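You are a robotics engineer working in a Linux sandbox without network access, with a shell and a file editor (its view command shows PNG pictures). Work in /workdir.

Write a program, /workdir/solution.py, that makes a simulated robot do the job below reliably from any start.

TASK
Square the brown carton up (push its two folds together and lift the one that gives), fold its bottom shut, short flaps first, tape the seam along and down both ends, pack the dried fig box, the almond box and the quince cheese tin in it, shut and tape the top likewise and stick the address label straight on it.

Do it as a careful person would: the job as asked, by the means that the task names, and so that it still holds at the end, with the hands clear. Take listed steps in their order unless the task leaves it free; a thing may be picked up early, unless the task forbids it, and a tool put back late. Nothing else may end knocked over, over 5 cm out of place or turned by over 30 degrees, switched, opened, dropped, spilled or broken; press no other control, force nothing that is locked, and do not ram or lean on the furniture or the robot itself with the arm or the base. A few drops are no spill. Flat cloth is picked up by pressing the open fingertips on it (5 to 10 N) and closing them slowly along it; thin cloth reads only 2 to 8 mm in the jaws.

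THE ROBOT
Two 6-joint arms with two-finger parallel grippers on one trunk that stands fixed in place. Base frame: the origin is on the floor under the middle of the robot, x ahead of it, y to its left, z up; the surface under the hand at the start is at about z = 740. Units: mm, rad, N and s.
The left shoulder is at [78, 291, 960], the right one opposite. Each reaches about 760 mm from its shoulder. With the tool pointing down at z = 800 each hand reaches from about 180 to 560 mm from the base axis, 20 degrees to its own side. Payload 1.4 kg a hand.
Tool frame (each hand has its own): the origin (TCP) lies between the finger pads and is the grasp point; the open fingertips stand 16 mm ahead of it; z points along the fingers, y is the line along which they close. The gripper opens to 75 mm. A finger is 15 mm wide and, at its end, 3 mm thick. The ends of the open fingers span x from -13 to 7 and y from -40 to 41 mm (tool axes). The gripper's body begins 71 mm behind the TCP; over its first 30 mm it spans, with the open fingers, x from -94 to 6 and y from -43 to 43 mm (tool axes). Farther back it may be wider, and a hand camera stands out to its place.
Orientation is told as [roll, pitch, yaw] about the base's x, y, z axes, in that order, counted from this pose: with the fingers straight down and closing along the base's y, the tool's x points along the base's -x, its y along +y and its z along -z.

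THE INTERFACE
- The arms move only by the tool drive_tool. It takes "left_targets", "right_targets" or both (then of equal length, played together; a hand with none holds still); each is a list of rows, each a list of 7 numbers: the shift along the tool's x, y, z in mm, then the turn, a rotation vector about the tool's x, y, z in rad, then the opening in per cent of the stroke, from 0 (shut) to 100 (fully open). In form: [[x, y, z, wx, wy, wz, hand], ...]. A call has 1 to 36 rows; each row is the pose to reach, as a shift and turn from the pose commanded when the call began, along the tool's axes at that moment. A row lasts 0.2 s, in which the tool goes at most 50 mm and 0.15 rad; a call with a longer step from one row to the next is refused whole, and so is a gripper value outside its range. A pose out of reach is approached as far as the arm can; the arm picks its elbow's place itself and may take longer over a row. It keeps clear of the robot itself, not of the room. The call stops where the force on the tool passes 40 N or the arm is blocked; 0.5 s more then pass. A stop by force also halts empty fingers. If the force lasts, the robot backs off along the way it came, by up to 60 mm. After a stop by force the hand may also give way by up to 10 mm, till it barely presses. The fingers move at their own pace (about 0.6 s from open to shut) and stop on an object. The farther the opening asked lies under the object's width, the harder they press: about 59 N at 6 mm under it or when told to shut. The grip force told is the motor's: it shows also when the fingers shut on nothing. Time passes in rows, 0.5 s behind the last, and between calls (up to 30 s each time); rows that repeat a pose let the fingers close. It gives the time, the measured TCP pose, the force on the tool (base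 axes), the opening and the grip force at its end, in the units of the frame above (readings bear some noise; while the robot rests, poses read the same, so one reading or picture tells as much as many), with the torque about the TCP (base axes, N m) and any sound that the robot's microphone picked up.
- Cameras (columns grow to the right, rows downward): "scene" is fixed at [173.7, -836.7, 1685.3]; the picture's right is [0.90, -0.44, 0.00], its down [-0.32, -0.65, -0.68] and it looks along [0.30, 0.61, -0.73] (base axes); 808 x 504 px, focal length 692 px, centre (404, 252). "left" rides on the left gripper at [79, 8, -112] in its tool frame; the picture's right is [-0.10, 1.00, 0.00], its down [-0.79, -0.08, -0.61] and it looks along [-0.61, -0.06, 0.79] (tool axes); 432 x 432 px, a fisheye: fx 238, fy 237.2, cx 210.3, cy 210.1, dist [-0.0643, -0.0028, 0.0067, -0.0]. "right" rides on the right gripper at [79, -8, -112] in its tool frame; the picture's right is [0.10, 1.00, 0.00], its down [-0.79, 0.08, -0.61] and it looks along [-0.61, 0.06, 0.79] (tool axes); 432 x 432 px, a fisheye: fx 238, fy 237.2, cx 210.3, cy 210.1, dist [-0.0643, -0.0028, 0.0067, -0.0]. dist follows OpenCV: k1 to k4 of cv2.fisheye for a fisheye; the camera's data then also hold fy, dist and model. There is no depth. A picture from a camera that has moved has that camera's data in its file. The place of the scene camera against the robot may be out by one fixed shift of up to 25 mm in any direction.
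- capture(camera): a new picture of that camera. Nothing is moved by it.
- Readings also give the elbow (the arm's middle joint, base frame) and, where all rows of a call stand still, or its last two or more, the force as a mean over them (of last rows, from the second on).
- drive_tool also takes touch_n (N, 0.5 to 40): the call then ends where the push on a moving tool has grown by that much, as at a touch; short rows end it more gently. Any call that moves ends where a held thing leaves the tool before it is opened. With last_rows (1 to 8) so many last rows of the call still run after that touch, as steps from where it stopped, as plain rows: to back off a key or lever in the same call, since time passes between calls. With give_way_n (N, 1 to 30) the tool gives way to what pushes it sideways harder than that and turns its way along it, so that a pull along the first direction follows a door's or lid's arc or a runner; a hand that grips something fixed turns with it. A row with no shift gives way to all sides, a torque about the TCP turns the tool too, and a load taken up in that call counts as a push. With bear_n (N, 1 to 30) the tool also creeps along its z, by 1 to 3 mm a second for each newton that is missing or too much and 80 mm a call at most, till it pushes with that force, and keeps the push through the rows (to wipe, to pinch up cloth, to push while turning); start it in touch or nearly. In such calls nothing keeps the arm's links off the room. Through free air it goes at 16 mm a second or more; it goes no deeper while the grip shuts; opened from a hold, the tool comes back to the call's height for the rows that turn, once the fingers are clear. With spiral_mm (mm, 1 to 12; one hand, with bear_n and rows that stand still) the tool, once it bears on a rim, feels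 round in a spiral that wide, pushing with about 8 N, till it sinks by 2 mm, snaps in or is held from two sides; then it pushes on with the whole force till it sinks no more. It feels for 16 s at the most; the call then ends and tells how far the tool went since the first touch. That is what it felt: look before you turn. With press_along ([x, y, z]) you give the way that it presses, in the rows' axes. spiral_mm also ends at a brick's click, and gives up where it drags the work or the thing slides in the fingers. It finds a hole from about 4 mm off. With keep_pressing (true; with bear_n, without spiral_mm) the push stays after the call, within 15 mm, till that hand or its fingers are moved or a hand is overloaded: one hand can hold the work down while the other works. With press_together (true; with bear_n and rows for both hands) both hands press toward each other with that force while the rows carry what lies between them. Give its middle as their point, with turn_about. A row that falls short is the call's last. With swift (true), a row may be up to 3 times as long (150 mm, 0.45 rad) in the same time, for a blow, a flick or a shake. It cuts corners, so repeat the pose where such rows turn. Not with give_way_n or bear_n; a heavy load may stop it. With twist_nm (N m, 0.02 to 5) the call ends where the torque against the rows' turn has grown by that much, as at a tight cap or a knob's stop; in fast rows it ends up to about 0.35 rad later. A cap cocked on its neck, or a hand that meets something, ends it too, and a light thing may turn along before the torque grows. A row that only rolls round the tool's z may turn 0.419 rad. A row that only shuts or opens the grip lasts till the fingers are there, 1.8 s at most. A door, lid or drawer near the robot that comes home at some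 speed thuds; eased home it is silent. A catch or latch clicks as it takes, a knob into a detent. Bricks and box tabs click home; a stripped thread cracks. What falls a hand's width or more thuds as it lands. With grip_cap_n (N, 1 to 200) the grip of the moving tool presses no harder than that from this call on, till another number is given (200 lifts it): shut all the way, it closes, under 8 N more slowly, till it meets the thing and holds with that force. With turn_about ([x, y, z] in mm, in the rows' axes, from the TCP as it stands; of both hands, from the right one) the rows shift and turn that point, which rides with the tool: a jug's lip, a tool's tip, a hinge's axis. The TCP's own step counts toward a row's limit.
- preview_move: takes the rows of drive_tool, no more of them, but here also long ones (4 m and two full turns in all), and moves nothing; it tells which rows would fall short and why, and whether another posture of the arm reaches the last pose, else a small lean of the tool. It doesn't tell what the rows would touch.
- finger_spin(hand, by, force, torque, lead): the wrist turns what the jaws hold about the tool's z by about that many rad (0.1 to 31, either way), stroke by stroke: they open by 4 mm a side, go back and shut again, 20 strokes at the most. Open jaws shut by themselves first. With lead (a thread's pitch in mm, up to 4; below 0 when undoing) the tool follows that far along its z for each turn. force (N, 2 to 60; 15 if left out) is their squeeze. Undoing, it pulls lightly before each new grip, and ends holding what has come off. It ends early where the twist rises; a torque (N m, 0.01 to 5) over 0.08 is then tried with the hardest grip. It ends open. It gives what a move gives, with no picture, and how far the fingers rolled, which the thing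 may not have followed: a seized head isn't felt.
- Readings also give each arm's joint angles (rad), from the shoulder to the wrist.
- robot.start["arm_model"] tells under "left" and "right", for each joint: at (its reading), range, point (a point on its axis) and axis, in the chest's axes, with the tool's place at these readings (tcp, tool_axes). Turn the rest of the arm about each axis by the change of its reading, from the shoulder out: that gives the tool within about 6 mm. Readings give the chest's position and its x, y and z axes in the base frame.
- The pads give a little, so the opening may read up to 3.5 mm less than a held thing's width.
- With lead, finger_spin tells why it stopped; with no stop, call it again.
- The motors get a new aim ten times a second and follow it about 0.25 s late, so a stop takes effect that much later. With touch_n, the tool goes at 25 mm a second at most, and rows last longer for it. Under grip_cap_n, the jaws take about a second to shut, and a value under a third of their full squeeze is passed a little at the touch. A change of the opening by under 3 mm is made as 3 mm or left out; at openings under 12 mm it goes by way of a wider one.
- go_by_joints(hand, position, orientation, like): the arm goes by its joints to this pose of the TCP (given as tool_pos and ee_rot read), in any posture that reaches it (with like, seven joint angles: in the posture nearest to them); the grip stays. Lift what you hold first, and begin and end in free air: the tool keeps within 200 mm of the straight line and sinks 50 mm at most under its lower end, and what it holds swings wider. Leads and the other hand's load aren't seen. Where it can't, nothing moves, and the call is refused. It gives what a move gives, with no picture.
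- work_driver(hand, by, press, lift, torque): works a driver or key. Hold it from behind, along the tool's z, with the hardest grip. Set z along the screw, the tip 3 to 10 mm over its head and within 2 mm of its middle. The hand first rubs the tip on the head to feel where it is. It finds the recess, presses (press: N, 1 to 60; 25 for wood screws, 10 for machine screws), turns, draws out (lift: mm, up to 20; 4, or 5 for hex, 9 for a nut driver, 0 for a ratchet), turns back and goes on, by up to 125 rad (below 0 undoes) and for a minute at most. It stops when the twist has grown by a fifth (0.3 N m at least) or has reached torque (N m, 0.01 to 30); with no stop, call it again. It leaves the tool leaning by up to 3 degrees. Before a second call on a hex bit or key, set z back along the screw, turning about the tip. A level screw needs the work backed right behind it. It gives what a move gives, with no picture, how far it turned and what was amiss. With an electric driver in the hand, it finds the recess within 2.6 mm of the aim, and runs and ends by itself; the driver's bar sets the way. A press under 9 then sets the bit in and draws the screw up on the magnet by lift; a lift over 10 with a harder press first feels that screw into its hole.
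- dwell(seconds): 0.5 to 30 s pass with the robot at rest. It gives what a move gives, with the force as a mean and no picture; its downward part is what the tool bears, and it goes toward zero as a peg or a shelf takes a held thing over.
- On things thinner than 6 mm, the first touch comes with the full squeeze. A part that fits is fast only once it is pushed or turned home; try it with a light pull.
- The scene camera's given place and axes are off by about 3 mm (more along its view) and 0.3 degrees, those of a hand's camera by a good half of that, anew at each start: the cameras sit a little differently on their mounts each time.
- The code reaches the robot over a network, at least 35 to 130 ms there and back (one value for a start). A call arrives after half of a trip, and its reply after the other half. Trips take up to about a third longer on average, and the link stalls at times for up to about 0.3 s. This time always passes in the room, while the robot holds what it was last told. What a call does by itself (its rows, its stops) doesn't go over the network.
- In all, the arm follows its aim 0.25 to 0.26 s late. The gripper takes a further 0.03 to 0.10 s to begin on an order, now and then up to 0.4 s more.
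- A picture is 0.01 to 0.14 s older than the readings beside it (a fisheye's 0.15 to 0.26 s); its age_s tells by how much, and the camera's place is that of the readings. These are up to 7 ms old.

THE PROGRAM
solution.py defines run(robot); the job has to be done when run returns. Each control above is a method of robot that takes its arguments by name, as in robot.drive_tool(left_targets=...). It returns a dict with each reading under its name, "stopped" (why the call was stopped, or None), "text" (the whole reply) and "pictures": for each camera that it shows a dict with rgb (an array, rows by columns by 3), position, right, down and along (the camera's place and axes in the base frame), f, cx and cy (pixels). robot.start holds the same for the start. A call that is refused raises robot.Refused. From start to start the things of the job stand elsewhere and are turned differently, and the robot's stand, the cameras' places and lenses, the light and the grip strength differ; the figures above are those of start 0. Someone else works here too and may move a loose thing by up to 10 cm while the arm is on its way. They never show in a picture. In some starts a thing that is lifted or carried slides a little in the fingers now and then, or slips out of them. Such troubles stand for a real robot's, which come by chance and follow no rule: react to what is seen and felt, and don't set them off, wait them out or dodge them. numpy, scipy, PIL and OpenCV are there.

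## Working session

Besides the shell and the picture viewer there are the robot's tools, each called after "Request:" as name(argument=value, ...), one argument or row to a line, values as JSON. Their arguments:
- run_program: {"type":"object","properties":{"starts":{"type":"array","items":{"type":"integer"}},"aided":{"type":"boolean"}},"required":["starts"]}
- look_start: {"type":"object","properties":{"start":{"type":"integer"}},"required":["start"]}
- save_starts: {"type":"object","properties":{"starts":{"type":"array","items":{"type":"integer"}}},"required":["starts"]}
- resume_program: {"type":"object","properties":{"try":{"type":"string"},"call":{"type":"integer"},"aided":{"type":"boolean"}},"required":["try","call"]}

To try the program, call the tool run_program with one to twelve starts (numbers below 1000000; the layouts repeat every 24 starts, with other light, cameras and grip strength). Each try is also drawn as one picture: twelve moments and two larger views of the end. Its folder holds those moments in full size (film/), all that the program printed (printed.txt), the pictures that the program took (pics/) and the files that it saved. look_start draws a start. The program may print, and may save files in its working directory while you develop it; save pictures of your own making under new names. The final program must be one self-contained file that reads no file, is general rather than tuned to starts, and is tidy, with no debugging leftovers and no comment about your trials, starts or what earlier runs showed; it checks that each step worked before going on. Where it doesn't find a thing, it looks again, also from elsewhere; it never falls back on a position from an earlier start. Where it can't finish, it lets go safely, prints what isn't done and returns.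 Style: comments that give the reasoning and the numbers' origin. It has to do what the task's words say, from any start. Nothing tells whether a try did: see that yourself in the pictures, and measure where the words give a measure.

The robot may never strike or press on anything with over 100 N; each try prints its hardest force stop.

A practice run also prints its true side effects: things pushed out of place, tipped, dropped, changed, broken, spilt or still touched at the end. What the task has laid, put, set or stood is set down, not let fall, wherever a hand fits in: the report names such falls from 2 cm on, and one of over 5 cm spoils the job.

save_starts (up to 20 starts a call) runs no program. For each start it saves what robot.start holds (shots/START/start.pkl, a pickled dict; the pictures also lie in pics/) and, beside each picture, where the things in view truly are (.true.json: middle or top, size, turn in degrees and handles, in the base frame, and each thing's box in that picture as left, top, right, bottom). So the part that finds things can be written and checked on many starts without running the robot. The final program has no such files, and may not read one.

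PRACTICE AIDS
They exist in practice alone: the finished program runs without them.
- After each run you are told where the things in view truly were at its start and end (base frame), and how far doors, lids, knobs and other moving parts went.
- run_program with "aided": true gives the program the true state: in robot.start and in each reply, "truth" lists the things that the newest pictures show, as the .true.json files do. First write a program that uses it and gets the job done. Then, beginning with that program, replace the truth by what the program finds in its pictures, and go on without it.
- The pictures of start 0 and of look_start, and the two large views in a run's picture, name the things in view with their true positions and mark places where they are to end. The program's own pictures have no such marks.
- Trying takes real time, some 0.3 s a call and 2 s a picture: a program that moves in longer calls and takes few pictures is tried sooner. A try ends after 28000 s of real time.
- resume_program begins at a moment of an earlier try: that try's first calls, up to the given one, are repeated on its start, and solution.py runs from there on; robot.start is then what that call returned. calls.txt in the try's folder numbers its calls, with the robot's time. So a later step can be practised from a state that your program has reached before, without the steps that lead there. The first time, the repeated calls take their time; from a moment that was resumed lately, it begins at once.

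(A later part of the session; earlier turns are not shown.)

```bash
cd /workdir; cat src/c_model.py src/d_eye.py
```

```text
# ---------------------------------------------------------------- the carton

# Measured in the pictures: length and width, the board, the flaps, and their creases' heights from the middle.
LONG, SHORT, BOARD, FLAP = 210.0, 150.0, 3.6, 75.0
CREASE = {'near': 55.5, 'left': 52.0, 'far': 55.5, 'right': 52.0}
WALLS = tuple(CREASE)
UP, LOW = 1, -1               # the two ends
SQUARE, FLAT = np.pi / 2, 2 * DEG
LID = 55.5 + BOARD / 2        # from the middle to the outside of the shut long flaps
RIM = 55.5 + FLAP             # from the middle to the edge of the open long flaps


class Carton:
    """Twelve boards. Its axes are the base's when it stands with its long side to the robot; p is its middle.

    skew is the angle at which the far wall has risen over the near one; flaps count inward from open.
    """

    def __init__(self, p, R, skew=SQUARE, flaps=None):
        self.p, self.R, self.skew = np.array(p, float), R, skew
        self.flaps = dict(flaps or {(e, w): 0.0 for e in (UP, LOW) for w in WALLS})

    def but(self, **change):
        return Carton(**{**self.__dict__, **change})

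    def moved(self, xy, yaw):
        """The same carton, standing elsewhere."""
        return self.but(p=vec(*xy, self.p[2]), R=Rz(yaw))

    def raised(self, skew):
        """The lying carton at another skew, with the wall on the table staying where it is."""
        return self.but(skew=skew, p=self.p + self.wall('near')[0] - self.but(skew=skew).wall('near')[0])

    @property
    def yaw(self):
        return heading(self.R[:, 1]) - np.pi / 2

    def levelled(self):
        """The same carton resting truly on the table, as it does whatever a picture makes it seem."""
        up = self.R[:, abs(self.R[2]).argmax()]
        c = self.but(R=rot(np.cross(up * np.sign(up[2]), Z)) @ self.R)
        return c.but(p=c.p + Z * (TABLE - min(box.corners()[:, 2].min() for box in c.boxes())))

    def place(self, x, y, z):
        return self.p + self.R @ vec(x, y, z)

    def wall(self, name):
        """Middle, direction along it (leftward or away), outward normal and length of a wall."""
        rise = vec(np.sin(self.skew), -np.cos(self.skew), 0)
        sign = 1 if name in ('far', 'left') else -1
        if name in ('near', 'far'):
            middle, along, out, length = rise * SHORT / 2, Y, X, LONG
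        else:
            middle, along, out, length = Y * LONG / 2, rise, np.cross(Z, rise), SHORT
        return self.p + self.R @ (middle + out * BOARD / 2) * sign, self.R @ along, self.R @ out * sign, length

    def on_flap(self, name, angle, radius, lift=0.0, end=UP):
        """A point at this radius from the crease, `lift` off the flap's outer face, with the flap at this angle."""
        middle, _, out, _ = self.wall(name)
        up, c, s = self.R[:, 2] * end, np.cos(angle), np.sin(angle)
        return middle + up * CREASE[name] + (up * c - out * s) * radius + (out * c + up * s) * (lift + BOARD / 2)

    def panels(self):
        """The boards as boxes: first axis away from the carton's middle, second along the wall."""
        boxes = {}
        for name in WALLS:
            middle, along, out, length = self.wall(name)
            boxes[name] = Box(middle, np.column_stack([self.R[:, 2], along, out]), (2 * CREASE[name], length, BOARD))
            for end in (UP, LOW):
                up, c, s = self.R[:, 2] * end, np.cos(self.flaps[end, name]), np.sin(self.flaps[end, name])
                R = np.column_stack([up * c - out * s, along, out * c + up * s])
                boxes[end, name] = Box(middle + up * CREASE[name] + R[:, 0] * FLAP / 2, R, (FLAP, length - 6, BOARD))
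        return boxes

    def boxes(self, without=()):
        return [box for name, box in self.panels().items() if name not in without]

    def bent(self, name, angle):
        return self.but(flaps={**self.flaps, (UP, name): angle})


def standing(xy, yaw, shut_below):
    """A square carton with its upper end open, on its shut bottom or on the edges of its open flaps."""
    flaps = {(e, w): SQUARE * (e == LOW and shut_below) for e in (UP, LOW) for w in WALLS}
    return Carton(vec(*xy, TABLE + (LID if shut_below else RIM)), Rz(yaw), SQUARE, flaps)


# ---------------------------------------------------------------- pictures

BINS = 12                     # directions that edges are sorted by


class Picture:
    """A hand camera's picture. p and R are the camera's true place and its axes (right, down, along)."""

    def __init__(self, data, arm, reading, balls):
        self.data, self.arm, self.hand, self.reading, self.known = data, arm, arm.hand, reading, {}
        self.p, self.R = p, R = self.place(arm.offset, arm.shift, arm.eye)
        light = cv2.GaussianBlur(data['rgb'].astype(np.float32), (0, 0), 0.8)
        red, green, blue = np.moveaxis(np.log(light + 6), -1, 0)
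        self.tone = np.log(light.mean(2) + 12)
        self.redness, self.yellowness, self.bright = red - green, green - blue, light.max(2)
        # What the arms hide, and the corners beyond the lens's circle, are left out.
        hidden = np.zeros(self.tone.shape, np.uint8)
        for centre, uv, radius in zip(balls[0] - p, self.project(balls[0]), balls[1]):
            if centre @ R[:, 2] > 0.35 * norm(centre) and norm(centre) > 1.5 * radius + 20:
                cv2.circle(hidden, tuple(uv.astype(int).tolist()), int(data['f'] * (1.3 * radius + 1.5) / norm(centre) + 1), 1, -1)
        v, u = np.indices(hidden.shape)
        self.free = ((cv2.morphologyEx(hidden, cv2.MORPH_CLOSE, np.ones((15, 15))) == 0)
                     & (np.hypot(u - data['cx'], v - data['cy']) < 232))
        self.free[:3] = self.free[-3:] = self.free[:, :3] = self.free[:, -3:] = False

    def place(self, offset, shift, eye):
        """The camera's pose if the joints, the arm's base and the camera's mount are out by this much."""
        p, R = fk(self.hand, self.reading + offset)
        return p + shift + R @ (self.arm.fixing[0] + eye[:3]), R @ rot(eye[3:]) @ self.arm.fixing[1]

    def bend(self, angle):
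        return angle * np.polyval([*self.data['dist'][::-1], 1], angle * angle)

    def project(self, points):
        v, d = (points - self.p) @ self.R, self.data
        aside = np.maximum(np.hypot(v[..., 0], v[..., 1]), 1e-6)
        scale = self.bend(np.arctan2(aside, v[..., 2])) / aside
        return v[..., :2] * scale[..., None] * (d['f'], d['fy']) + (d['cx'], d['cy'])

    def onto(self, uv, height):
        """Where the pixels' rays meet a level plane."""
        d, angles = self.data, np.linspace(0, 1.5, 300)
        xy = (uv - vec(d['cx'], d['cy'])) / (d['f'], d['fy'])
        aside = np.maximum(np.linalg.norm(xy, axis=-1, keepdims=True), 1e-9)
        angle = np.interp(aside, self.bend(angles), angles)
        rays = np.concatenate([xy / aside * np.sin(angle), np.cos(angle)], -1) @ self.R.T
        return self.p + rays * (height - self.p[2]) / np.minimum(rays[..., 2:], -0.05)

    def pixels(self, uv):
        return tuple(np.clip((uv[..., i] + 0.5).astype(int), 0, self.free.shape[1 - i] - 1) for i in (1, 0))

    def shows(self, points):
        return self.free[self.pixels(self.project(points))]

    def mask(self, colour):
        """The limits lie midway between the things' colours under many lights; the browns go by the table's own."""
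        a, b = self.redness, self.yellowness
        red, yellow, bright = self.arm.wood
        gain = self.bright / bright
        return self.free & {
            'brown': lambda: (a > 0.05) & (a < 0.62) & (b > 0.17),
            'wood': lambda: (a > 0.55 * red) & (b > 0.4 * yellow),
            'card': lambda: (a > 0.45 * red) & (a < red) & (b > 0.5 * yellow) & (b < 0.92 * yellow) & (gain > 1.35),
            'yellow': lambda: (a > 0.05) & (a < red + 0.04) & (b > 0.8 * yellow) & (gain > 1.85),
            'green': lambda: (a < -0.03) & (b > 0.3),
            'purple': lambda: (a > 0.15) & (b < -0.15),
            'red': lambda: (a > 0.62) & (b > -0.1) & (b < a - 0.2),
            'white': lambda: (a > -0.2) & (a < 0.55 * red) & (b > -0.2) & (b < 0.5 * yellow) & (gain > 1.15)}[colour]()

    def table_colour(self):
        """In a view of the table, the wood is the darker part of what is brown."""
        brown = self.mask('brown')
        low, high = np.percentile(self.bright[brown], (15, 45)) if brown.any() else (0, 0)
        wood = brown & (self.bright >= low) & (self.bright <= high)
        return [np.median(layer[wood]) for layer in (self.redness, self.yellowness, self.bright)] if wood.any() else self.arm.wood

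    def blobs(self, colour):
        """Outlines of the patches of one colour, the largest first."""
        mask = cv2.morphologyEx(self.mask(colour).astype(np.uint8), cv2.MORPH_CLOSE, np.ones((3, 3)))
        outlines = cv2.findContours(mask, cv2.RETR_EXTERNAL, cv2.CHAIN_APPROX_NONE)[0]
        return sorted((o for o in outlines if cv2.contourArea(o) > 60), key=cv2.contourArea, reverse=True)

    def edges(self, colour):
        """The edge points beside a colour, and for each direction and pixel the nearest of them."""
        if colour not in self.known:
            self.known[colour] = self.find_edges(colour)
        return self.known[colour]

    def find_edges(self, colour):
        layers = [self.tone] + [0.7 * cv2.GaussianBlur(c, (0, 0), 0.7) for c in (self.redness, 0.5 * self.yellowness)]
        slopes = np.array([[cv2.Sobel(c, cv2.CV_32F, i, 1 - i) / 8 for c in layers] for i in (1, 0)])
        du, dv = np.take_along_axis(slopes, np.hypot(*slopes).argmax(0)[None, None], 1)[:, 0]
        steep = np.hypot(du, dv)
        grain = max(float(np.median(steep[self.mask('brown') | (steep == steep.min())])), 0.005)
        ridge = cv2.Canny((du * 2e4).astype(np.int16), (dv * 2e4).astype(np.int16), 4e4 * grain, 7e4 * grain, L2gradient=True)
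        if colour in ('brown', 'yellow'):
            beside = cv2.dilate(self.mask(colour).astype(np.uint8), np.ones((5, 5)))
        else:                 # only the patches' outlines count, not the print on them
            beside = cv2.drawContours(np.zeros_like(ridge), self.blobs(colour), -1, 1, 4)
        v, u = np.nonzero((ridge > 0) & (beside > 0) & self.free)
        across = np.column_stack([du[v, u], dv[v, u]]) / steep[v, u, None]
        before, after = (ndimage.map_coordinates(steep, [v + s * across[:, 1], u + s * across[:, 0]], order=1) for s in (-1, 1))
        peak = np.clip((after - before) / np.maximum(4 * steep[v, u] - 2 * (before + after), 1e-6), -0.7, 0.7)
        spots = np.vstack([(-1e3, -1e3), np.column_stack([u, v]) + across * peak[:, None]])
        nearest = np.zeros((BINS,) + ridge.shape, np.int32)
        for k in range(BINS):
            members = np.nonzero(abs(wrap(np.arctan2(across[:, 1], across[:, 0]) - k * np.pi / BINS, np.pi)) < 0.33)[0]
            sheet = np.ones_like(ridge)
            sheet[v[members], u[members]] = 0
            labels = cv2.distanceTransformWithLabels(sheet, cv2.DIST_L2, 5, labelType=cv2.DIST_LABEL_PIXEL)[1]
            nearest[k] = np.r_[0, members + 1][labels]
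        return spots, nearest

    def misses(self, colour, uv, normal):
        """From each pixel to the nearest edge of its direction: the way across the edge, and the squared distance."""
        spots, nearest = self.edges(colour)
        bins = np.round(np.arctan2(normal[..., 1], normal[..., 0]) * BINS / np.pi).astype(int) % BINS
        way = spots[nearest[(bins, *self.pixels(uv))]] - uv
        across = way[..., 0] * normal[..., 0] + way[..., 1] * normal[..., 1]
        return across, 0.85 * across ** 2 + 0.15 * (way[..., 0] ** 2 + way[..., 1] ** 2)

    def trace(self, points, tangents):
        """Pixels of edge points, the edges' normals there, and weights that are less for foreshortened edges."""
        uv = self.project(points)
        step = self.project(points + 0.1 * tangents) - uv
        length = np.maximum(np.hypot(step[..., 0], step[..., 1]), 1e-9)
        return uv, step[..., ::-1] * (-1, 1) / length[..., None], np.minimum(length * 2, 1) * self.free[self.pixels(uv)]


def cast(origin, rays, boxes):
    """How far each ray goes till it meets a box, and that face's normal."""
    far, normal = np.full(len(rays), 1e4), np.zeros_like(rays)
    for box in boxes:
        o, d = (origin - box.centre) @ box.R, rays @ box.R + 1e-12
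        enter = -o / d - box.half / abs(d)
        t = enter.max(1)
        hit = np.nonzero((t < (-o / d + box.half / abs(d)).min(1)) & (t > 0) & (t < far))[0]
        far[hit], normal[hit] = t[hit], box.R.T[enter[hit].argmax(1)]
    return far, normal


def visible(picture, colour, points, tangents, solids):
    """Which edge points show: those on the outline, and on the carton also where faces meet or overlap."""
    seen = picture.shows(points)
    if not solids:
        return seen
    index = np.nonzero(seen)[0]
    sight = points[index] - picture.p
    aside = np.cross(sight, tangents[index])
    aside *= 0.5 / np.maximum(np.linalg.norm(aside, axis=1, keepdims=True), 1e-9)
    reach = np.linalg.norm(sight, axis=1)
    (a, face_a), (b, face_b) = (cast(picture.p, (sight + s * aside) / reach[:, None], solids) for s in (1, -1))
    edge = (abs((face_a * face_b).sum(1)) < 0.97) | (abs(a - b) > 5) if colour == 'brown' else abs(a - b) > 1e3
    seen[index] = edge & (abs(np.minimum(a, b) - reach) < 2) | (np.minimum(a, b) > 5e3)
    return seen


def box_shape(boxes):
    """A shape is its edge points, the steps between them, and the solids that hide some of them."""
    points, tangents = [], []
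    for box in boxes:
        for axis in np.nonzero(box.half > 5)[0]:
            count = int(box.half[axis] / 3.5)
            ends = box.half * np.roll([(0, 1, 1), (0, 1, -1), (0, -1, 1), (0, -1, -1)], axis, 1) @ box.R.T
            step = box.R[:, axis] * 2 * box.half[axis] / count
            points.append((box.centre + ends[:, None] + np.outer(np.arange(count) + (1 - count) / 2, step)).reshape(-1, 3))
            tangents.append(np.broadcast_to(step, (4 * count, 3)))
    return np.vstack(points), np.vstack(tangents), boxes


def sweep(picture, colour, shape, pivot, reach, turn, step, count=3):
    """The best few shifts on the table and turns about the pivot, of a grid that goes this far each way."""
    points, tangents, solids = shape
    seen = np.nonzero(visible(picture, colour, points, tangents, solids) | ~picture.shows(points) & (reach > 60))[0]
    seen = seen[::len(seen) // 90 + 1]
    points, tangents = points[seen] - pivot, tangents[seen]
    if len(seen) < 5:
        return [np.zeros(3)]
    line = np.arange(-(reach // step), reach // step + 1) * step
    shifts = np.array([(x, y, 0) for x in line for y in line])
    yaws = np.linspace(-turn, turn, 2 * int(turn * np.linalg.norm(points[:, :2], axis=1).mean() / step / 1.4) + 1)
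    blur = 0.6 * step * picture.data['f'] / norm(pivot - picture.p)
    scores = []
    for yaw in yaws * (len(yaws) > 1):
        uv, normal, weight = picture.trace(pivot + points @ Rz(yaw).T + shifts[:, None], tangents @ Rz(yaw).T)
        scores.append((weight * (np.exp(-picture.misses(colour, uv, normal)[1] / (2 * blur ** 2)) - 0.25)).sum(1))
    scores = np.reshape(scores, (len(yaws), len(line), len(line)))
    peaks = np.argwhere(scores == ndimage.maximum_filter(scores, 3))
    peaks = peaks[np.argsort(-scores[tuple(peaks.T)])[:count]]
    return [vec(line[i], line[j], yaws[k] * (len(yaws) > 1)) for k, i, j in peaks]


def refine(picture, colour, shape, x, spread, blur=4.0, tries=6):
    """Fits the numbers x of shape(x) to the picture's edges; spread is how far each may well be off.

    Returns them with their covariance, the length of edge that was matched, and its share of all that should show.
    """
    x, spread, rng = np.array(x, float), np.asarray(spread, float), np.random.default_rng(0)
    moved = np.zeros(len(x))
    for blurs, count in ((np.geomspace(blur, 0.9, 7), tries), ((1.2, 0.9, 0.7, 0.7), 1)):
        points, tangents, solids = shape(x + moved * spread)
        seen = visible(picture, colour, points, tangents, solids)
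        uv, normal, weight = picture.trace(points[seen], tangents[seen])
        slope = np.stack([picture.project(shape(x + (moved + e) * spread)[0][seen]) - uv
                          for e in np.eye(len(x)) * 0.01], -1) * 100
        pull = np.einsum('ni,nik->nk', normal, slope)
        # The boards' double edges can be mistaken for each other, so several nearby guesses are followed down.
        stiffness = np.maximum(np.sqrt((pull ** 2 * weight[:, None]).sum(0) / max(weight.sum(), 1)), 1e-9)
        steps = rng.normal(size=(count, len(x))) * np.minimum(0.6, blur / 2 / stiffness) * (np.arange(count) > 0)[:, None]
        for width in blurs:
            across, miss = picture.misses(colour, uv + np.einsum('nik,ck->cni', slope, steps), normal)
            match = weight * np.exp(-miss / (2 * width ** 2))
            trust = match / (8 * width ** 2)              # neighbouring points do not err independently
            normals = np.einsum('cn,nj,nk->cjk', trust, pull, pull, optimize=True) + np.eye(len(x))
            steps = steps + np.linalg.solve(normals, ((trust * across) @ pull - moved - steps)[..., None])[..., 0]
        best = np.argmax(match.sum(1) / 8 - ((moved + steps) ** 2).sum(1) / 2)
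        moved = moved + steps[best]
    matched = float(weight @ (miss[best] < 1.5))
    return Fit(x + moved * spread, np.linalg.inv(normals[best]) * np.outer(spread, spread), matched,
               matched / max(weight.sum(), 1))


class Fit:
    def __init__(self, x, covariance, matched, share):
        self.x, self.covariance, self.matched, self.share = x, covariance, matched, share
        self.score = matched * (1 - 0.3 / max(share, 1e-3))      # three edge points in ten match by chance
```

```bash
cd /workdir; cat src/e_find.py src/f_look.py
```

```text
# ---------------------------------------------------------------- finding things

GOODS = {'fig': vec(100, 52, 36), 'almond': vec(85, 50, 34), 'tin': vec(52, 52, 44)}
LABEL = vec(114, 76, 0.2)


def ring(radius, height, count=36):
    out = Rz(np.arange(count) * 2 * np.pi / count)
    return out[..., 0] * radius + Z * height, out[..., 1] * radius * 2 * np.pi / count, []


def lines(*corners):
    """The edge points of a run of straight lines."""
    legs = [(a, b, int(norm(b - a) / 7)) for a, b in zip(corners, corners[1:])]
    return (np.vstack([a + np.outer((np.arange(n) + 0.5) / n, b - a) for a, b, n in legs]),
            np.vstack([np.tile((b - a) / n, (n, 1)) for a, b, n in legs]), [])


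def solid(centre, size):
    return box_shape([Box(centre, np.eye(3), size)])


def joined(*shapes):
    points, tangents, solids = zip(*shapes)
    return np.vstack(points), np.vstack(tangents), sum(solids, [])


def placed(shape, p, R):
    return p + shape[0] @ R.T, shape[1] @ R.T, [Box(p + R @ b.centre, R @ b.R, 2 * b.half) for b in shape[2]]


class Kind:
    """A thing's colour and outline in its own frame, the height of that frame as it stands, and the room it takes."""

    def __init__(self, colour, shape, height, turn, room):
        self.colour, self.shape, self.height, self.turn, self.room = colour, shape, TABLE + height, turn, room


# Sizes as measured in the pictures. `turn` is how far each way a thing has to be turned to try all its poses. The
# label's x points from its free end into the feeder; the gun's frame lies in its hub, with x to its front and z up.
KINDS = {
    'fig': Kind('purple', solid(NOTHING, GOODS['fig']), 18, SQUARE, (NOTHING, GOODS['fig'])),
    'almond': Kind('green', solid(NOTHING, GOODS['almond']), 17, SQUARE, (NOTHING, GOODS['almond'])),
    'tin': Kind('yellow', ring(26, 22, 24), 22, 0, (NOTHING, GOODS['tin'])),
    'label': Kind('white', lines(*(LABEL * (x, y, 0) / 2 for x, y in ((1, 1), (1, -1), (-1, -1), (-1, 1), (1, 1)))),
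                  75, SQUARE, (vec(14, 0, -36), (144, 120, 78))),
    'gun': Kind('red', joined(ring(37.5, 25), solid(vec(-125, -27.5, 0), (130, 22, 30))), 29, np.pi,
                (vec(-36.5, -10.5, 0), (310, 130, 58))),
    'leaflet': Kind('white', lines(vec(45, 210, 90), vec(0, 210, 0), vec(0, -210, 0), vec(45, -210, 90)), 1, 0.7,
                    (vec(97, 0, 132), (194, 420, 266))),
}


class Thing(Box):
    """The room that a thing on the table takes up, with the place p and the yaw of its own frame."""

    def __init__(self, name, p, yaw):
        centre, size = KINDS[name].room
        super().__init__(p + Rz(yaw) @ centre, Rz(yaw), size)
        self.name, self.p, self.yaw = name, p, yaw

    def at(self, p, yaw):
        return Thing(self.name, p, yaw)


def fit_thing(picture, name, p, R, spread=(6, 6, 1.5, 0.005, 0.005, 0.12), blur=4.0):
    kind = KINDS[name]
    fit = refine(picture, kind.colour, lambda x: placed(kind.shape, p + x[:3], rot(x[3:]) @ R), np.zeros(6), spread, blur)
    fit.pose = p + fit.x[:3], rot(fit.x[3:]) @ R
    return fit


def guesses(picture, name):
    """Poses of a thing on the table that roughly explain the patches of its colour."""
    kind = KINDS[name]
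    if name == 'leaflet':     # it runs into the wall's white, so all of the table's back is searched
        starts = [(vec(750, 0, kind.height), 260, 20)]
    else:
        top = kind.height + kind.shape[0][:, 2].mean()
        patches = [picture.onto(outline[::3, 0], top) for outline in picture.blobs(kind.colour)[:8]]
        starts = [(vec(*patch.mean(0)[:2], kind.height), 15, 5) for patch in patches
                  if 30 < np.ptp(patch, axis=0).max() < 190 and norm(patch.mean(0)[:2]) < 1000][:4]
    return [(p + vec(*x[:2], 0), Rz(x[2])) for p, reach, step in starts
            for x in sweep(picture, kind.colour, placed(kind.shape, p, np.eye(3)), p, reach, kind.turn, step, 2)]


def locate(pictures, name, last=None):
    """The thing where the pictures agree best, or None. last is where it was seen before."""
    kind = KINDS[name]
    known = [(vec(*last.p[:2], kind.height), last.R)] if last else []
    fits = [fit_thing(picture, name, *pose, blur=5) for picture in pictures for pose in known + guesses(picture, name)]
    fits = [fit for fit in fits if fit.matched > 0.3 * len(kind.shape[0]) / (3 if kind.shape[2] else 1) and fit.share > 0.6]
    if not fits:
        return None
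    agree = lambda a: [b for b in fits if norm(a.pose[0] - b.pose[0]) < 15]
    best = max(max(map(agree, fits), key=lambda group: sum(fit.score for fit in group)), key=lambda fit: fit.score)
    p, yaw = best.pose[0], heading(best.pose[1][:, 0])
    return Thing(name, p, yaw if name == 'gun' else wrap(yaw, np.pi))


def lying_flat(xy, yaw):
    """At yaw 0 the fold that gives is on the right, and the flaps of the end UP point to the robot."""
    return Carton(vec(*xy, TABLE + BOARD + SHORT / 2 * np.sin(FLAT)), Rz(yaw) @ Ry(-SQUARE), FLAT)


def fit_carton(picture, c, spread, blur=4.0):
    """spread: shift and turn, then the skew and the four upper flaps if they are to be fitted too."""
    def changed(x):
        x = np.r_[x, np.zeros(11 - len(x))]
        return Carton(c.p + x[:3], rot(x[3:6]) @ c.R, c.skew + x[6],
                      {**c.flaps, **{(UP, w): c.flaps[UP, w] + a for w, a in zip(WALLS, x[7:])}})

    fit = refine(picture, 'brown', lambda x: box_shape(changed(x).boxes()), np.zeros(len(spread)), spread, blur)
    fit.carton = changed(fit.x)
    return fit


def search_carton(picture, c, reach, turn, step, spread, count=3):
    """The best fit among the poses that a grid around c suggests."""
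    grid = sweep(picture, 'brown', box_shape(c.boxes()), c.p, reach, turn, step, count)
    blur = 0.6 * step * picture.data['f'] / norm(c.p - picture.p)
    return max((fit_carton(picture, c.but(p=c.p + vec(*x[:2], 0), R=Rz(x[2]) @ c.R), spread, max(blur, 3)) for x in grid),
               key=lambda fit: fit.score)


def swing(picture, c, wall):
    """The carton with this upper flap at the angle that fits the picture best."""
    others = c.boxes([(UP, wall)])

    def score(angle):
        points, tangents, flap = box_shape([c.bent(wall, angle).panels()[UP, wall]])
        seen = visible(picture, 'brown', points, tangents, others + flap)
        uv, normal, weight = picture.trace(points[seen], tangents[seen])
        return weight @ (np.exp(-picture.misses('brown', uv, normal)[1] / 8) - 0.35) - 2 * abs(angle - c.flaps[UP, wall])

    return c.bent(wall, max(np.arange(-15, 160, 3) * DEG, key=score))


def leeway(c, skew, flaps):
    """How far the carton may be off when it was last seen or set down. A shut or flat one keeps its shape."""
    rigid = min(c.flaps[UP, w] for w in WALLS) > 85 * DEG or c.skew < 2 * FLAT
    return [6, 6, 2, 0.012, 0.012, 0.04] + ([] if rigid else [skew] + [flaps] * 4)


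def carton_near(picture, c):
    """The carton in a close view, or None if it is not about where and as it was."""
    fit = fit_carton(picture, c.levelled(), leeway(c, 0.015, 0.03), 6)
    return fit if fit.matched > 50 and fit.share > 0.6 else None


def carton_in(picture, c, flaps=()):
    """The carton in a view of all of it, up to 11 cm from c, or None. The named flaps may stand at any angle."""
    c, shapes = c.levelled(), []
    if max(c.flaps.values()) < 60 * DEG:      # till a flap is folded in, nothing holds it square
        shapes = ([c.but(skew=skew * DEG) for skew in (72, 84, 96)] if c.R[2, 2] > 0.7 else
                  [c.raised(skew * DEG) for skew in (2, 25, 45, 65, 85)])
    fit = max((fit_carton(picture, k, leeway(k, 0.06, 0.06), 6) for k in [c] + shapes), key=lambda fit: fit.score)
    if fit.share < 0.72:
        wide = max((search_carton(picture, k, 110, 0.6, 10, leeway(k, 0.1, 0.06)) for k in [c] + shapes[1::3]),
                   key=lambda fit: fit.score)
        fit = wide if wide.score > 1.15 * max(fit.score, 0) + 5 else fit
    for wall in sorted(flaps):
        fit = fit_carton(picture, swing(picture, fit.carton, wall), np.multiply(leeway(c, 0.06, 0.06), 0.6), 3)
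    return fit if fit.matched > 70 and fit.share > 0.6 else None


# ---------------------------------------------------------------- calibration

# How far the readings are out, as found on the flat carton: joints, the arm's base, the camera's mount. The last
# row is what no such constant explains, and differs from posture to posture.
ERRORS = np.r_[vec(0.8, 0.8, 0.8, 4, 1.8, 1.8) * DEG, [10] * 3, [1.5] * 3, [0.2 * DEG] * 3]
SCATTER = vec(0.1, 0.12, 0.12, 0.2, 0.15, 0.12) * DEG
ROUGH = vec(15, 15, 15, 0.07, 0.07, 0.07)


CELL = 10
CELLS = np.moveaxis(np.mgrid[100:900:CELL, -900:900:CELL, TABLE:TABLE + 1], 0, -1)[:, :, 0]


def plan_view(pictures, colour):
    """For each cell of the table: the pictures that show this colour there, less those that show another."""
    votes = np.zeros(CELLS.shape[:2], np.float32)
    for picture in pictures:
        pixels = picture.pixels(picture.project(CELLS))
        steep = np.linalg.norm(CELLS - picture.p, axis=-1) < 3 * (picture.p[2] - TABLE)
        votes += (2.0 * picture.mask(colour)[pixels] - 1) * picture.free[pixels] * steep
    return votes


def flat_guess(pictures):
    """The flat carton's outline laid over the plan view where it covers most card."""
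    votes, best = np.clip(plan_view(pictures, 'card'), -1, 1), []
    near = np.moveaxis(np.mgrid[-23:24, -23:24, 0:1], 0, -1)[:, :, 0] * CELL
    for yaw in np.arange(0, 180, 5) * DEG:
        inside = Box(NOTHING, Rz(yaw), (2 * RIM, LONG + SHORT, 1)).distance(near) < 0
        cover = cv2.filter2D(votes, -1, inside.astype(np.float32), borderType=cv2.BORDER_CONSTANT)
        best.append((cover.max(), yaw, CELLS.reshape(-1, 3)[cover.argmax()]))
    cover, yaw, p = max(best, key=lambda item: item[0])
    return lying_flat(p[:2], yaw) if cover > 200 else None


def table_top(pictures):
    """The robot stands square to the table, so its edges are where the rows and columns of wooden cells end."""
    wood = plan_view(pictures, 'wood') > 1
    x = CELLS[wood.sum(1) > 25, 0, 0]
    y = CELLS[0, wood[CELLS[:, 0, 0] < 600].sum(0) > 6, 1]
    return Box(((x.min() + 1000) / 2, (y.min() + y.max()) / 2, TABLE), np.eye(3), (1000 - x.min(), np.ptp(y), 2000))


def good(fits):
    return [(picture, fit) for picture, fit in fits if fit.matched > 50 and fit.share > 0.5]


def calibrate(arms, sightings):
    """Finds both arms' reading errors from the flat carton's seeming poses. Returns it, and each picture's misfit."""
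    whiten = []
    for picture, fit in sightings:
        _, _, points, turns = chain(picture.hand, picture.reading)
        moves = np.c_[np.cross(turns, fit.carton.p - points), turns].T * SCATTER
        whiten.append(np.linalg.inv(np.linalg.cholesky(
            fit.covariance + moves @ moves.T + np.diag([0.5] * 3 + [3e-6] * 3))))
    first = max(sightings, key=lambda sighting: sighting[1].score)[1].carton

    def unpack(x):
        errors = {h: np.split(e * ERRORS, (6, 9)) for h, e in zip(HANDS, x[:30].reshape(2, 15))}
        return errors, lying_flat(first.p[:2] + 30 * x[30:32], first.yaw + 0.1 * x[32])

    def misfit(x):
        errors, c = unpack(x)
        rows = []
        for (picture, fit), W in zip(sightings, whiten):
            p, R = picture.place(*errors[picture.hand])
            turn = picture.R @ R.T
            rows.append(W @ np.r_[picture.p + turn @ (c.p - p) - fit.carton.p, cv2.Rodrigues(turn @ c.R @ fit.carton.R.T)[0][:, 0]])
        return np.array(rows)

    x, trust = np.zeros(33), np.ones((len(sightings), 1))
    for _ in range(3):        # a picture that was fitted wrongly loses its weight
        x = least_squares(lambda x: np.r_[(misfit(x) * trust).ravel(), x[:30]], x, max_nfev=4).x
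        off = np.sqrt((misfit(x) ** 2).mean(1, keepdims=True))
        trust = 1 / (1 + (off / max(2 * np.median(off), 2)) ** 2)
    errors, c = unpack(x)
    for hand in HANDS:
        arms[hand].offset, arms[hand].shift, arms[hand].eye = errors[hand]
    return c, off[:, 0]


def calibrate_on_carton(arms, pictures):
    """Calibrates both arms on the flat carton and returns it, or None if a hand has not seen enough of it."""
    guess = {h: flat_guess([picture for picture in pictures if picture.hand == h]) for h in HANDS}
    if None in guess.values():
        return None
    # Only the slots between its flaps tell one end from the other, so all pictures decide that together.
    yaw = {h: guess['right'].yaw + wrap(guess[h].yaw - guess['right'].yaw, np.pi) for h in HANDS}
    twins = [[(picture, search_carton(picture, lying_flat(guess[picture.hand].p[:2], yaw[picture.hand] + turn),
                                      40, 0.1, 10, ROUGH, 2)) for picture in pictures] for turn in (0, np.pi)]
    sightings = good(max(twins, key=lambda fits: sum(max(fit.score, 0) for _, fit in fits)))
    for spread in (ROUGH / 4, None):
        if min(sum(picture.hand == h for picture, _ in sightings) for h in HANDS) < 3:
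            return None
        c, off = calibrate(arms, sightings)
        for picture in pictures:
            picture.p, picture.R = picture.place(picture.arm.offset, picture.arm.shift, picture.arm.eye)
        if spread is not None:
            sightings = good([(picture, fit_carton(picture, c, spread, 5)) for picture in pictures])
    return c if np.median(off) < 2 else None


# ---------------------------------------------------------------- looking

# Postures that see the table's middle with each joint at widely different angles, which tells their errors apart.
# The last one looks at the arm's own side.
SURVEY = np.array([[0.81, 0.85, 0.87, 1.3, 1.89, 0.57], [0.05, -0.24, 2.65, 0.05, 0.96, 1.11],
                   [0.08, 0.9, 1.1, 1.32, 0.95, 1.65], [0.13, 0.53, 1.26, 1.32, 0.96, -1.5],
                   [1.04, 0.29, 2.01, 0.54, 2.02, -1.7], [1.14, 0.45, 1.91, 1.12, 2.49, -0.48],
                   [-0.15, 0.0, 1.75, 1.0, 1.5, 0.0]])
OWNER = {'fig': 'left', 'almond': 'left', 'label': 'left', 'leaflet': 'right', 'tin': 'right', 'gun': 'right'}


def snap(rig, hand, of_held=False):
    """A picture from where the hand is. What the hands hold is masked out, unless the picture is of that."""
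    arm, data = rig.arm[hand], rig.robot.capture(camera=hand)['pictures'][hand]
    R = camera_axes(data) @ arm.fixing[1].T
    reading = ik(hand, data['position'] - R @ arm.fixing[0], R)[0] - PLAY * arm.sense
    balls = [(*arm_balls(h, rig.posture(h), rig.opening(h), None if of_held else rig.arm[h].held), rig.arm[h].shift) for h in HANDS]
    return Picture(data, arm, reading, (np.vstack([c + shift for c, _, shift in balls]), np.concatenate([r for _, r, _ in balls])))


def view(rig, hand, target, side, distance):
    """A picture of the target, from as near to this side and distance as the arm allows."""
    # The fingers fill the lower half of the picture, so the target is put 20 degrees above its middle.
    arm, sight = rig.arm[hand], vec(-np.sin(18 * DEG), 0, np.cos(18 * DEG))
    wish = axes(-unit(side), Z + 0.3 * unit(mount(hand) - target) * vec(1, 1, 0))
    gap = arm.gap if arm.width else OPEN

    def plan(a, b, roll, scale):
        ray = wish @ rot(vec(a, b, 0)) @ Rz(roll)
        R = ray @ axes(sight, X).T
        return [to(target - ray[:, 2] * distance * scale - R @ arm.fixing[0], R, gap)]

    options = [(np.hypot(a, b) / 120 + abs(roll) / 900 + abs(scale - 1), a * DEG, b * DEG, roll * DEG, scale)
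               for a, b, roll, scale in product(range(-45, 46, 15), range(-45, 46, 15), range(-180, 180, 45), (1, 0.8, 1.2))]
    rig.travel(hand, *plan(*rig.choose(hand, options, plan, rig.room(), gap, room=25)[1]))
    rig.wait(0.5)
    return snap(rig, hand)


def survey(rig):
    """Calibrates the arms and finds everything. Till then the hands keep above 90 mm and away from the back."""
    rig.things = {'low': Box((600, 0, TABLE), np.eye(3), (900, 1400, 180)), 'back': Box((900, 0, 800), np.eye(3), (520, 1400, 460))}
    rig.travel('left', to(*fk('left', SURVEY[-1])))
    for aside in (0, 0.2, -0.2):
        pictures = []
        for hand in ('right', 'left'):
            for q in SURVEY:
                rig.travel(hand, to(*rig.arm[hand].pose(q + vec(aside, 0, 0, 0, 0, 0)), OPEN))
                rig.wait(0.5)
                pictures.append(snap(rig, hand))
            rig.arm[hand].wood = np.median([picture.table_colour() for picture in pictures[-len(SURVEY):]], 0)
        rig.carton = calibrate_on_carton(rig.arm, pictures)
        for hand in HANDS:
            rig.arm[hand].aim = rig.at(hand)
        if rig.carton:
            break
    else:
        raise GiveUp('the flat carton was not found')
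    rig.table = table_top(pictures)
    found = {name: locate([picture for picture in pictures if picture.hand == OWNER[name]], name) for name in KINDS}
    for name in KINDS:
        found[name] = found[name] or locate([picture for picture in pictures if picture.hand != OWNER[name]], name)
        if not found[name] and name != 'leaflet':
            found[name] = search(rig, OWNER[name], name, vec(480, 300 * SIDE[OWNER[name]], TABLE))
    found['leaflet'] = found['leaflet'] or rig.things['back']
    rig.things = found


def search(rig, hand, name, near):
    """Looks for a thing from above this place, then over the rest of the table."""
    side = SIDE[hand]
    for target in (near, vec(400, 400 * side, TABLE), vec(620, 300 * side, TABLE), vec(480, 0, TABLE)):
        thing = locate([view(rig, hand, target, vec(-0.3, 0, 1), 290)], name)
        if thing:
            return thing
    raise GiveUp(f'the {name} was not found')


def find(rig, hand, name):
    """Finds a thing anew from where the hand is. The step begins again if it no longer lies as planned for."""
    last = rig.things[name]
    thing = locate([snap(rig, hand)], name, last)
    if not thing:
        way = to(*rig.arm[hand].aim, rig.arm[hand].gap)
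        thing = search(rig, hand, name, last.p)
    else:
        way = None
    turn = 0 if name == 'tin' else wrap(thing.yaw - last.yaw, 2 * np.pi if name == 'gun' else np.pi)
    rig.things[name] = thing.at(thing.p, last.yaw + turn)
    if norm(thing.p - last.p) > 20 or abs(turn) > 12 * DEG:
        raise Retry(f'the {name} keeps being moved')
    if way:
        rig.come(hand, way)
    return rig.things[name]


def look(rig, hand):
    """Finds the carton anew. From the side and not too high up, the angles of all flaps show best."""
    c = rig.carton
    for side in (vec(-0.45, 0.8 * SIDE[hand], 0.75), vec(-0.9, 0.1 * SIDE[hand], 0.9), vec(0, SIDE[hand], 0.7)):
        picture = view(rig, hand, c.p + 20 * Z, side, 360)
        fit = carton_in(picture, c, rig.touched) or fallen(picture, c)
        if fit:
            rig.carton, rig.touched = fit.carton, set()
            return rig.carton
    raise GiveUp('the carton was not found again')


def fallen(picture, c):
    """The carton in a picture if it has tipped over a long side, or None."""
    spread = [6, 6, 2, 0.012, 0.012, 0.04]
    turned = [c.but(R=c.R @ Ry(turn)).levelled() for turn in (SQUARE, -SQUARE, np.pi)]
    fit = max((search_carton(picture, k, 160, 0.6, 12, spread) for k in turned), key=lambda fit: fit.score)
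    return fit if fit.matched > 60 and fit.share > 0.65 else None


def confirm(rig, hand):
    """The last look before a touch, from where the hand is: its camera then errs as its fingertips do.

    The step begins again if the carton no longer stands as planned for.
    """
    before, way = rig.carton, to(*rig.arm[hand].aim, rig.arm[hand].gap)
    fit = carton_near(snap(rig, hand), before)
    c = rig.carton = fit.carton if fit else look(rig, hand)
    if norm(c.p - before.p) > 20 or norm(rotvec(c.R @ before.R.T)) > 8 * DEG:
        raise Retry('the carton keeps being moved')
    if not fit:
        rig.come(hand, way)
    return c
```

```bash
cd /workdir; cat src/g_start.py
```

```text
# ---------------------------------------------------------------- making room

# The carton is worked on in the middle, where both hands reach; nothing loose stays here.
WORK_ZONE = Box((480, -75, TABLE), np.eye(3), (400, 490, 400))


def outline(boxes):
    return np.vstack([box_shape([box])[0][::3] for box in boxes])


def crowding(points, boxes, room):
    """0 if the points keep this far off all boxes, 1 if they touch one, and more if they lie in it."""
    return max(0.0, 1 - min(box.distance(points).min() for box in boxes) / room)


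def overhang(rig, points, margin):
    return max(0.0, 1 + rig.table.distance(points).max() / margin)


def grip_on(size, pitch, off, tilt=0.0):
    """The hand's pose in the frame of a box or tin: across its width, with the tips 16 mm below its top."""
    R = Rx(tilt) @ axes(vec(np.sin(pitch), 0, -np.cos(pitch)), X)
    return vec(off, 0, size[2] / 2 - 16) - R @ TIP, R


def on_thing(thing, grip, above=0.0, gap=None):
    return to(thing.p + thing.R @ grip[0] + Z * above, thing.R @ grip[1], gap)


def down_to(thing, grip):
    return [on_thing(thing, grip, 70), on_thing(thing, grip)]


def carry(rig, hand, name, grip):
    """Tells the arm what it holds: its width, its weight, and balls that cover it."""
    arm, inside = rig.arm[hand], lambda p: (p - grip[0]) @ grip[1]
    if name == 'gun':
        balls, arm.width, arm.load, arm.spot = GUN_BALLS, HANDLE_WIDTH, (5, inside(vec(0, -15, 0))), inside(ROLLER)
    else:
        x, y, r = GOODS[name] / 2
        balls = np.array([(a, b, 0, r + 2) for a in np.linspace(r - x, x - r, 4) for b in (r - y, y - r)])
        arm.width, arm.load = 2 * y, (1.5, inside(NOTHING))
    arm.holding, arm.grip, arm.held = name, grip, np.c_[inside(balls[:, :3]), balls[:, 3]]


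def measure_grip(rig, hand):
    """Sees how the held thing lies in the hand now: between flat jaws it can slide two ways and pivot."""
    arm = rig.arm[hand]
    name, (place, turn) = arm.holding, arm.grip
    rig.check_grip(hand, name)
    colour, shape = ('brown', ROLL) if name == 'gun' else (KINDS[name].colour, KINDS[name].shape)
    picture = snap(rig, hand, True)
    p, R = arm.pose(picture.reading + arm.offset)

    def seen(x):
        own = R @ rot(vec(0, x[3], 0)) @ turn.T
        return placed(shape, p + R @ x[:3] - own @ place, own)

    fits = [refine(picture, colour, seen, (slide, 0, 0, 0), (6, 1.5, 3, 0.08), 12) for slide in (0, -12, 12, -24, 24)]
    fit = max(fits, key=lambda fit: fit.score)
    if fit.share > 0.7 and fit.matched > 15:
        turn = turn @ rot(vec(0, -fit.x[3], 0))
        carry(rig, hand, name, (place - turn @ fit.x[:3], turn))
    return fit


def opening_for(name):
    return 50 if name == 'gun' else OPEN


def take(rig, hand, name, grip):
    """Lifts a thing off the table. The card boxes and the tin get half the grip that the gun needs."""
    rig.rest(OTHER[hand])
    rig.come(hand, on_thing(rig.things[name], grip, 70, opening_for(name)))
    thing = find(rig, hand, name)
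    rig.move(hand, on_thing(thing, grip, 45), on_thing(thing, grip), speed=12, hold=1)
    rig.grip(hand, 0, 200 if name == 'gun' else 30)
    carry(rig, hand, name, grip)
    try:
        rig.check_grip(hand, name)
    except Retry:
        rig.arm[hand].empty()
        rig.grip(hand, opening_for(name))
        rig.move(hand, on_thing(thing, grip, 70), speed=12)
        raise
    rig.move(hand, on_thing(thing, grip, 40), speed=10, hold=1)
    rig.check_grip(hand, name)


def put(rig, hand, thing):
    """Sets the held thing down where `thing` says. The arm takes off its weight before the fingers open."""
    rig.come(hand, on_thing(thing, rig.arm[hand].grip, 40))
    measure_grip(rig, hand)
    grip = rig.arm[hand].grip
    rig.move(hand, on_thing(thing, grip, 25), on_thing(thing, grip, 1), speed=7)
    rig.arm[hand].empty()
    rig.move(hand, to(), hold=1)
    rig.grip(hand, opening_for(thing.name))
    rig.things[thing.name] = thing
    rig.move(hand, on_thing(thing, grip, 70), speed=20)


def put_back(rig, hand):
    """Empties a hand that trouble has left holding something."""
    if rig.arm[hand].holding:
        put(rig, hand, rig.things[rig.arm[hand].holding])


def both_ends(thing):
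    """A box looks the same from both ends, a tin from all sides."""
    return [thing.at(thing.p, thing.yaw + turn * DEG) for turn in range(0, 360, 20 if thing.name == 'tin' else 180)]


@persistent
def set_aside(rig, name, keep_out):
    """Moves one of the goods, unless it lies outside these boxes and so that the hand can take it for packing."""
    hand, size, packing = OWNER[name], GOODS[name], packing_grip(name)
    put_back(rig, hand)
    others, now = rig.room([name]), rig.things[name]
    fixed = [box for key, box in rig.things.items() if key != name]

    def cost(thing):
        points = outline([thing])
        return crowding(points, keep_out, 20) + crowding(points, fixed, 45) / 2 + overhang(rig, points, 15)

    if cost(now) < 0.3 and rig.choose(hand, [(0, t) for t in both_ends(now)], lambda t: down_to(t, packing), others, OPEN,
                                      other=False)[0] > 0.7:
        return
    options = [(abs(pitch) / 150 + abs(off) / 200 + abs(tilt) / 40, thing, grip_on(size, pitch * DEG, off, tilt * DEG))
               for thing, pitch, off, tilt in product(both_ends(now), (0, -15, 15, -30), (0, -20, 20), (0, -10, 10))
               if name != 'tin' or not (off or tilt)]
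    rig.things[name], grip = rig.choose(hand, options, down_to, others, OPEN, other=False)[1]
    options = []
    for x, y, turn in product(range(290, 541, 25), range(210, 621, 25), (-60, -30, 0, 30, 60)):
        p = vec(x, y * SIDE[hand], KINDS[name].height)
        thing = now.at(p, heading(mount(hand) - p) + turn * DEG)
        options.append((cost(thing) + norm(p - now.p) / 3000 + abs(turn) / 1000, thing))
    place, = rig.choose(hand, options, lambda t: down_to(t, packing) + down_to(t, grip), others, OPEN, other=False)[1]
    take(rig, hand, name, grip)
    put(rig, hand, place)


# ---------------------------------------------------------------- squaring the carton up

def flat_yaw(c):
    return heading(-c.R[:, 2])


def flat_room(c):
    """The room that squaring takes: the carton flat, and with its left wall rising and leaning over."""
    return [box for skew in (FLAT, SQUARE, 135 * DEG) for box in c.raised(skew).boxes()]


def flat_place(rig):
    """Where the flat carton is squared: its flaps' edge on the table, in reach of both hands, off the fixed things."""
    fixed = [rig.things[name] for name in ('label', 'leaflet', 'gun')]
    points = outline(flat_room(lying_flat((0, 0), 0)))[::2]

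    def cost(x, y):
        moved = points + vec(x, y, 0)
        return (crowding(moved, fixed, 30) + overhang(rig, moved[moved[:, 2] < TABLE + 5], 12)
                + np.hypot(x - 470, y + 120) / 400)

    return lying_flat(min(product(range(430, 511, 10), range(-180, -79, 10)), key=lambda xy: cost(*xy)), 0)


def flat_way(rig, goal):
    """The flat carton's poses on its way to the goal, by a bend that keeps it on the table and off the fixed things."""
    c, fixed = rig.carton, [rig.things[name] for name in ('label', 'leaflet', 'gun')]
    turn, rim = wrap(flat_yaw(goal) - flat_yaw(c)), outline([Box(NOTHING, np.eye(3), (2 * RIM, LONG + SHORT, 1))])

    def poses(bend):
        return [(c.p + (goal.p - c.p) * t + bend * np.sin(np.pi * t), flat_yaw(c) + turn * t) for t in np.linspace(0, 1, 7)]

    def cost(bend):
        return norm(bend) / 200 + sum(crowding(p + rim @ Rz(yaw).T, fixed, 20) for p, yaw in poses(bend))

    return poses(min((vec(x, y, 0) for x, y in product((0, -20, -40, -60), (0, -30, 30))), key=cost))


@persistent
def drag_flat(rig, goal):
    """Slides the flat carton with one open hand on it: the tips grip three times as well as the table does."""
    def ways(spot, roll, lean, *stages):
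        R = Rz(roll) @ DOWN @ Ry(-lean)
        return [tip_at(p + Rz(yaw) @ spot + Z * height, Rz(yaw) @ R, TIP, OPEN, push) for (p, yaw), height, push in stages]

    path, top = flat_way(rig, goal), BOARD + SHORT / 2 * np.sin(FLAT)
    options = [(np.hypot(x, y + 25) / 400 + lean / 100, vec(x, y, top), roll * DEG, lean * DEG)
               for x, y, roll, lean in product((0, -45, 45), (-25, -75), range(-180, 180, 30), (0, 12, 24))]
    plan = lambda *o: ways(*o, (path[0], 60, None), (path[-1], 60, None), *[(pose, 0, -10 * Z) for pose in path[::2]])
    plans = {h: rig.choose(h, options, plan, list(rig.things.values()), OPEN, other=False) for h in HANDS}
    hand = 'right' if plans['right'][0] > plans['left'][0] - 0.2 else 'left'
    how = plans[hand][1]
    rig.rest(OTHER[hand])
    rig.come(hand, *ways(*how, (path[0], 60, None)))
    confirm(rig, hand)
    path = flat_way(rig, goal)
    rig.move(hand, *ways(*how, (path[0], 10, None)), speed=15)
    rig.move(hand, *ways(*how, (path[0], 0, None), (path[0], -1, -10 * Z)), speed=4)
    # The table's friction, 0.27 of the 13 N on it, is pushed for in advance: the soft wrist would trail by 15 mm.
    drags = [(b, -1, -10 * Z + 3 * (b[0] - a[0]) / max(norm(b[0] - a[0]), 8)) for a, b in zip(path, path[1:])]
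    rig.move(hand, *ways(*how, *drags), speed=8, turn=0.05, hold=1)
    rig.carton = goal
    rig.move(hand, *ways(*how, (path[-1], 0, NOTHING), (path[-1], 90, None)), speed=15, hold=1)
    look(rig, hand)


@persistent
def square(rig):
    """Opens the flat carton. Its creases are too stiff for a push between the folds alone, so the left hand pins the
    lower layer while the right one lifts the fold that gives and pushes it toward the other.

    The walls spring back by 55 degrees, so they are taken to their stop at 135.
    """
    def frame():
        """Origin on the lower wall's inner face, at the fold that stays; x away, y left, z up."""
        c = rig.carton
        A = c.R @ Ry(SQUARE)
        return c.wall('near')[0] + A @ vec(0, LONG / 2, BOARD / 2), A

    # The long flap below stands out 3.5 mm beyond the short one on it. The shut tips' far corner goes onto that lip.
    corner, heel = vec(-3, 2.5, 16), vec(-3, -14.5, 16)

    def pin(ahead, height, lean, push=None):
        p, A = frame()
        R = A @ axes(vec(np.sin(lean), 0, -np.cos(lean)), Y)
        return tip_at(p + A @ vec(ahead - RIM, -120, height), R, corner, 0, None if push is None else A @ push)

    def fold(angle, radius, out, push, lean, swing):
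        """The fingers, 25 mm apart, take the fold between them and swing so that the camera passes the left hand."""
        (p, A), late = frame(), np.clip(angle / (60 * DEG) - 1, 0, 1)
        R = A @ Rz(20 * DEG * late + swing) @ Rx(lean) @ Rz(-25 * DEG * late) @ DOWN
        outward = vec(0, -np.cos(angle), np.sin(angle))
        return tip_at(p + A @ (vec(-110, -LONG, -out) + radius * outward), R, heel, 25, -push * A @ outward)

    # While the fold lies low it would slip off the slanting finger, but for the push toward the other fold.
    first = rig.carton.skew - FLAT
    arc = [(a, 141 if a < 100 * DEG else 136, 3.5, np.interp(a / DEG, [20, 55], [3.5, 0]))
           for a in np.arange(first + 5 * DEG, 137 * DEG, 5 * DEG)]
    things = list(rig.things.values())
    rig.arm['left'].spot, rig.arm['right'].spot = corner, heel
    lean, = rig.choose('left', [(abs(a - 40) / 50, a * DEG) for a in (30, 35, 40, 45)],
                       lambda a: [pin(0, 50, a), pin(0, 12, a, -14 * Z)], things, 0, room=5, other=False)[1]
    pinning = rig.arm['left'].swept([pin(4, 0, lean, -14 * Z)], 0)
    options = [(abs(a - 35) / 50 + abs(b) / 60, a * DEG, b * DEG) for a, b in product((25, 35, 45), range(-20, 21, 10))]
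    how = rig.choose('right', options, lambda *o: [fold(first, 162, -8, 0, *o)] + [fold(*a, *o) for a in arc[2::4]],
                     things + [pinning], 25, other=False)[1]
    rig.come('right', fold(first, 162, -70, 0, *how))
    confirm(rig, 'right')
    rig.move('right', fold(first, 162, -8, 0, *how), speed=12)
    seen = rig.carton
    rig.come('left', pin(-8, 40, lean))
    confirm(rig, 'left')
    # The tips come in level with the upper layer's edge and go 3 mm too far: they or the carton give way.
    rig.move('left', pin(-8, 4.5, lean), speed=8)
    rig.settle('left')
    rig.move('left', pin(6.5, 4.5, lean), speed=3, hold=1)
    rig.move('left', pin(5, 0, lean), pin(4, -0.5, lean, vec(2, 0, -14)), speed=2, hold=1)
    rig.carton = seen
    rig.move('right', fold(first, 158, 5.5, 0, *how), fold(first, 143, 5.5, 0, *how), fold(first, 141, 5, 3.5, *how), speed=3, hold=1)
    rig.move('right', *[fold(*a, *how) for a in arc[:7]], speed=4)
    rig.move('right', *[fold(*a, *how) for a in arc[6:]], speed=8, hold=2)
    rig.wait(30)              # a crease that is held bent springs back less
    rig.move('right', *[fold(a * DEG, 136, 3.5, 0, *how) for a in range(130, 80, -5)], speed=10)
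    A = frame()[1]
    rig.shift('right', A @ vec(0, -15, 50), speed=12)
    rig.carton = seen.raised(80 * DEG)
    rig.move('left', to(push=NOTHING), to(rig.arm['left'].aim[0] + A @ vec(-8, 0, 55)), speed=12, hold=1)
    for hand in HANDS:
        rig.arm[hand].spot = TIP
    if look(rig, 'right').skew < 62 * DEG:
        raise Retry('the carton does not stay square')


@persistent
def stand_up(rig, xy, yaw):
    """Lifts the lying carton by its upper long flap and stands it on its other end. The flap hardly bends."""
    goal = standing(xy, yaw, False).but(skew=rig.carton.skew)

    def ways(side, tilt, lean, off):
        # A level hand is too near the shoulder, so it comes slanting down and the carton tips up into the grip.
        c = rig.carton
        start, end = (flap_hold(k, 'far', side, -3 * DEG, lean, off) for k in (c, goal))
        R0 = flap_hold(c, 'far', side, -tilt, lean, off)[1]
        corners = (np.vstack([box.corners() for box in c.boxes()]) - start[0]) @ start[1]
        path = [to(start[0] + c.R[:, 2] * 48, R0, 50), to(start[0], R0), to(start[0] + 8 * Z, R0), to(start[0] + 58 * Z, R0)]
        for t in np.linspace(0, 1, 9)[1:]:
            p, R = start[0] + (end[0] - start[0]) * t, R0 @ rot(rotvec(R0.T @ end[1]) * t)
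            path.append(to(vec(*p[:2], TABLE + 28 - (corners @ R[2]).min()), R))
        return path + [end, flap_hold(goal, 'far', side, 0, lean, off)]

    options = lambda hand: [(abs(tilt - 22) / 60 + abs(lean - 52) / 100 + abs(off - 40) / 300, SIDE[hand], tilt * DEG, lean * DEG, off)
                            for tilt, lean, off in product((20, 25, 30, 35), range(40, 77, 6), (10, 40, 70))]
    plans = {h: rig.choose(h, options(h), ways, list(rig.things.values()), 50, other=False) for h in HANDS}
    hand = max(HANDS, key=lambda h: plans[h][0])
    how = plans[hand][1]
    rig.arm[hand].spot = NOTHING
    rig.rest(OTHER[hand])
    rig.come(hand, ways(*how)[0])
    confirm(rig, hand)
    path = ways(*how)
    rig.move(hand, path[1], speed=10)
    grip_flap(rig, hand, to(path[2][0], gap=0))
    rig.move(hand, *path[3:-2], speed=12, turn=0.08, hold=1)
    rig.carton = goal
    rig.move(hand, *path[-2:], speed=5, turn=0.06, hold=1)
    leave_flap(rig, hand)
    look(rig, hand)


def open_carton(rig):
    """Clears the middle of the table, brings the flat carton there, squares it up and stands it bottom up."""
    home = park_gun(rig)
    goal = flat_place(rig)
    swept = [Box(p, Rz(yaw), (2 * RIM + 30, LONG + SHORT + 30, 200)) for p, yaw in flat_way(rig, goal)]
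    fold = Box(goal.p - vec(110, 185, 0), np.eye(3), (120, 90, 200))          # where the right hand comes down
    for name in sorted(GOODS, key=lambda name: -abs(rig.things[name].p[1])):
        set_aside(rig, name, swept + [WORK_ZONE, fold])
    for _ in range(3):
        if norm(rig.carton.p - goal.p) > 15 or abs(wrap(flat_yaw(rig.carton))) > 5 * DEG:
            drag_flat(rig, goal)
    square(rig)
    stand_up(rig, *STOOD)
    return home
```

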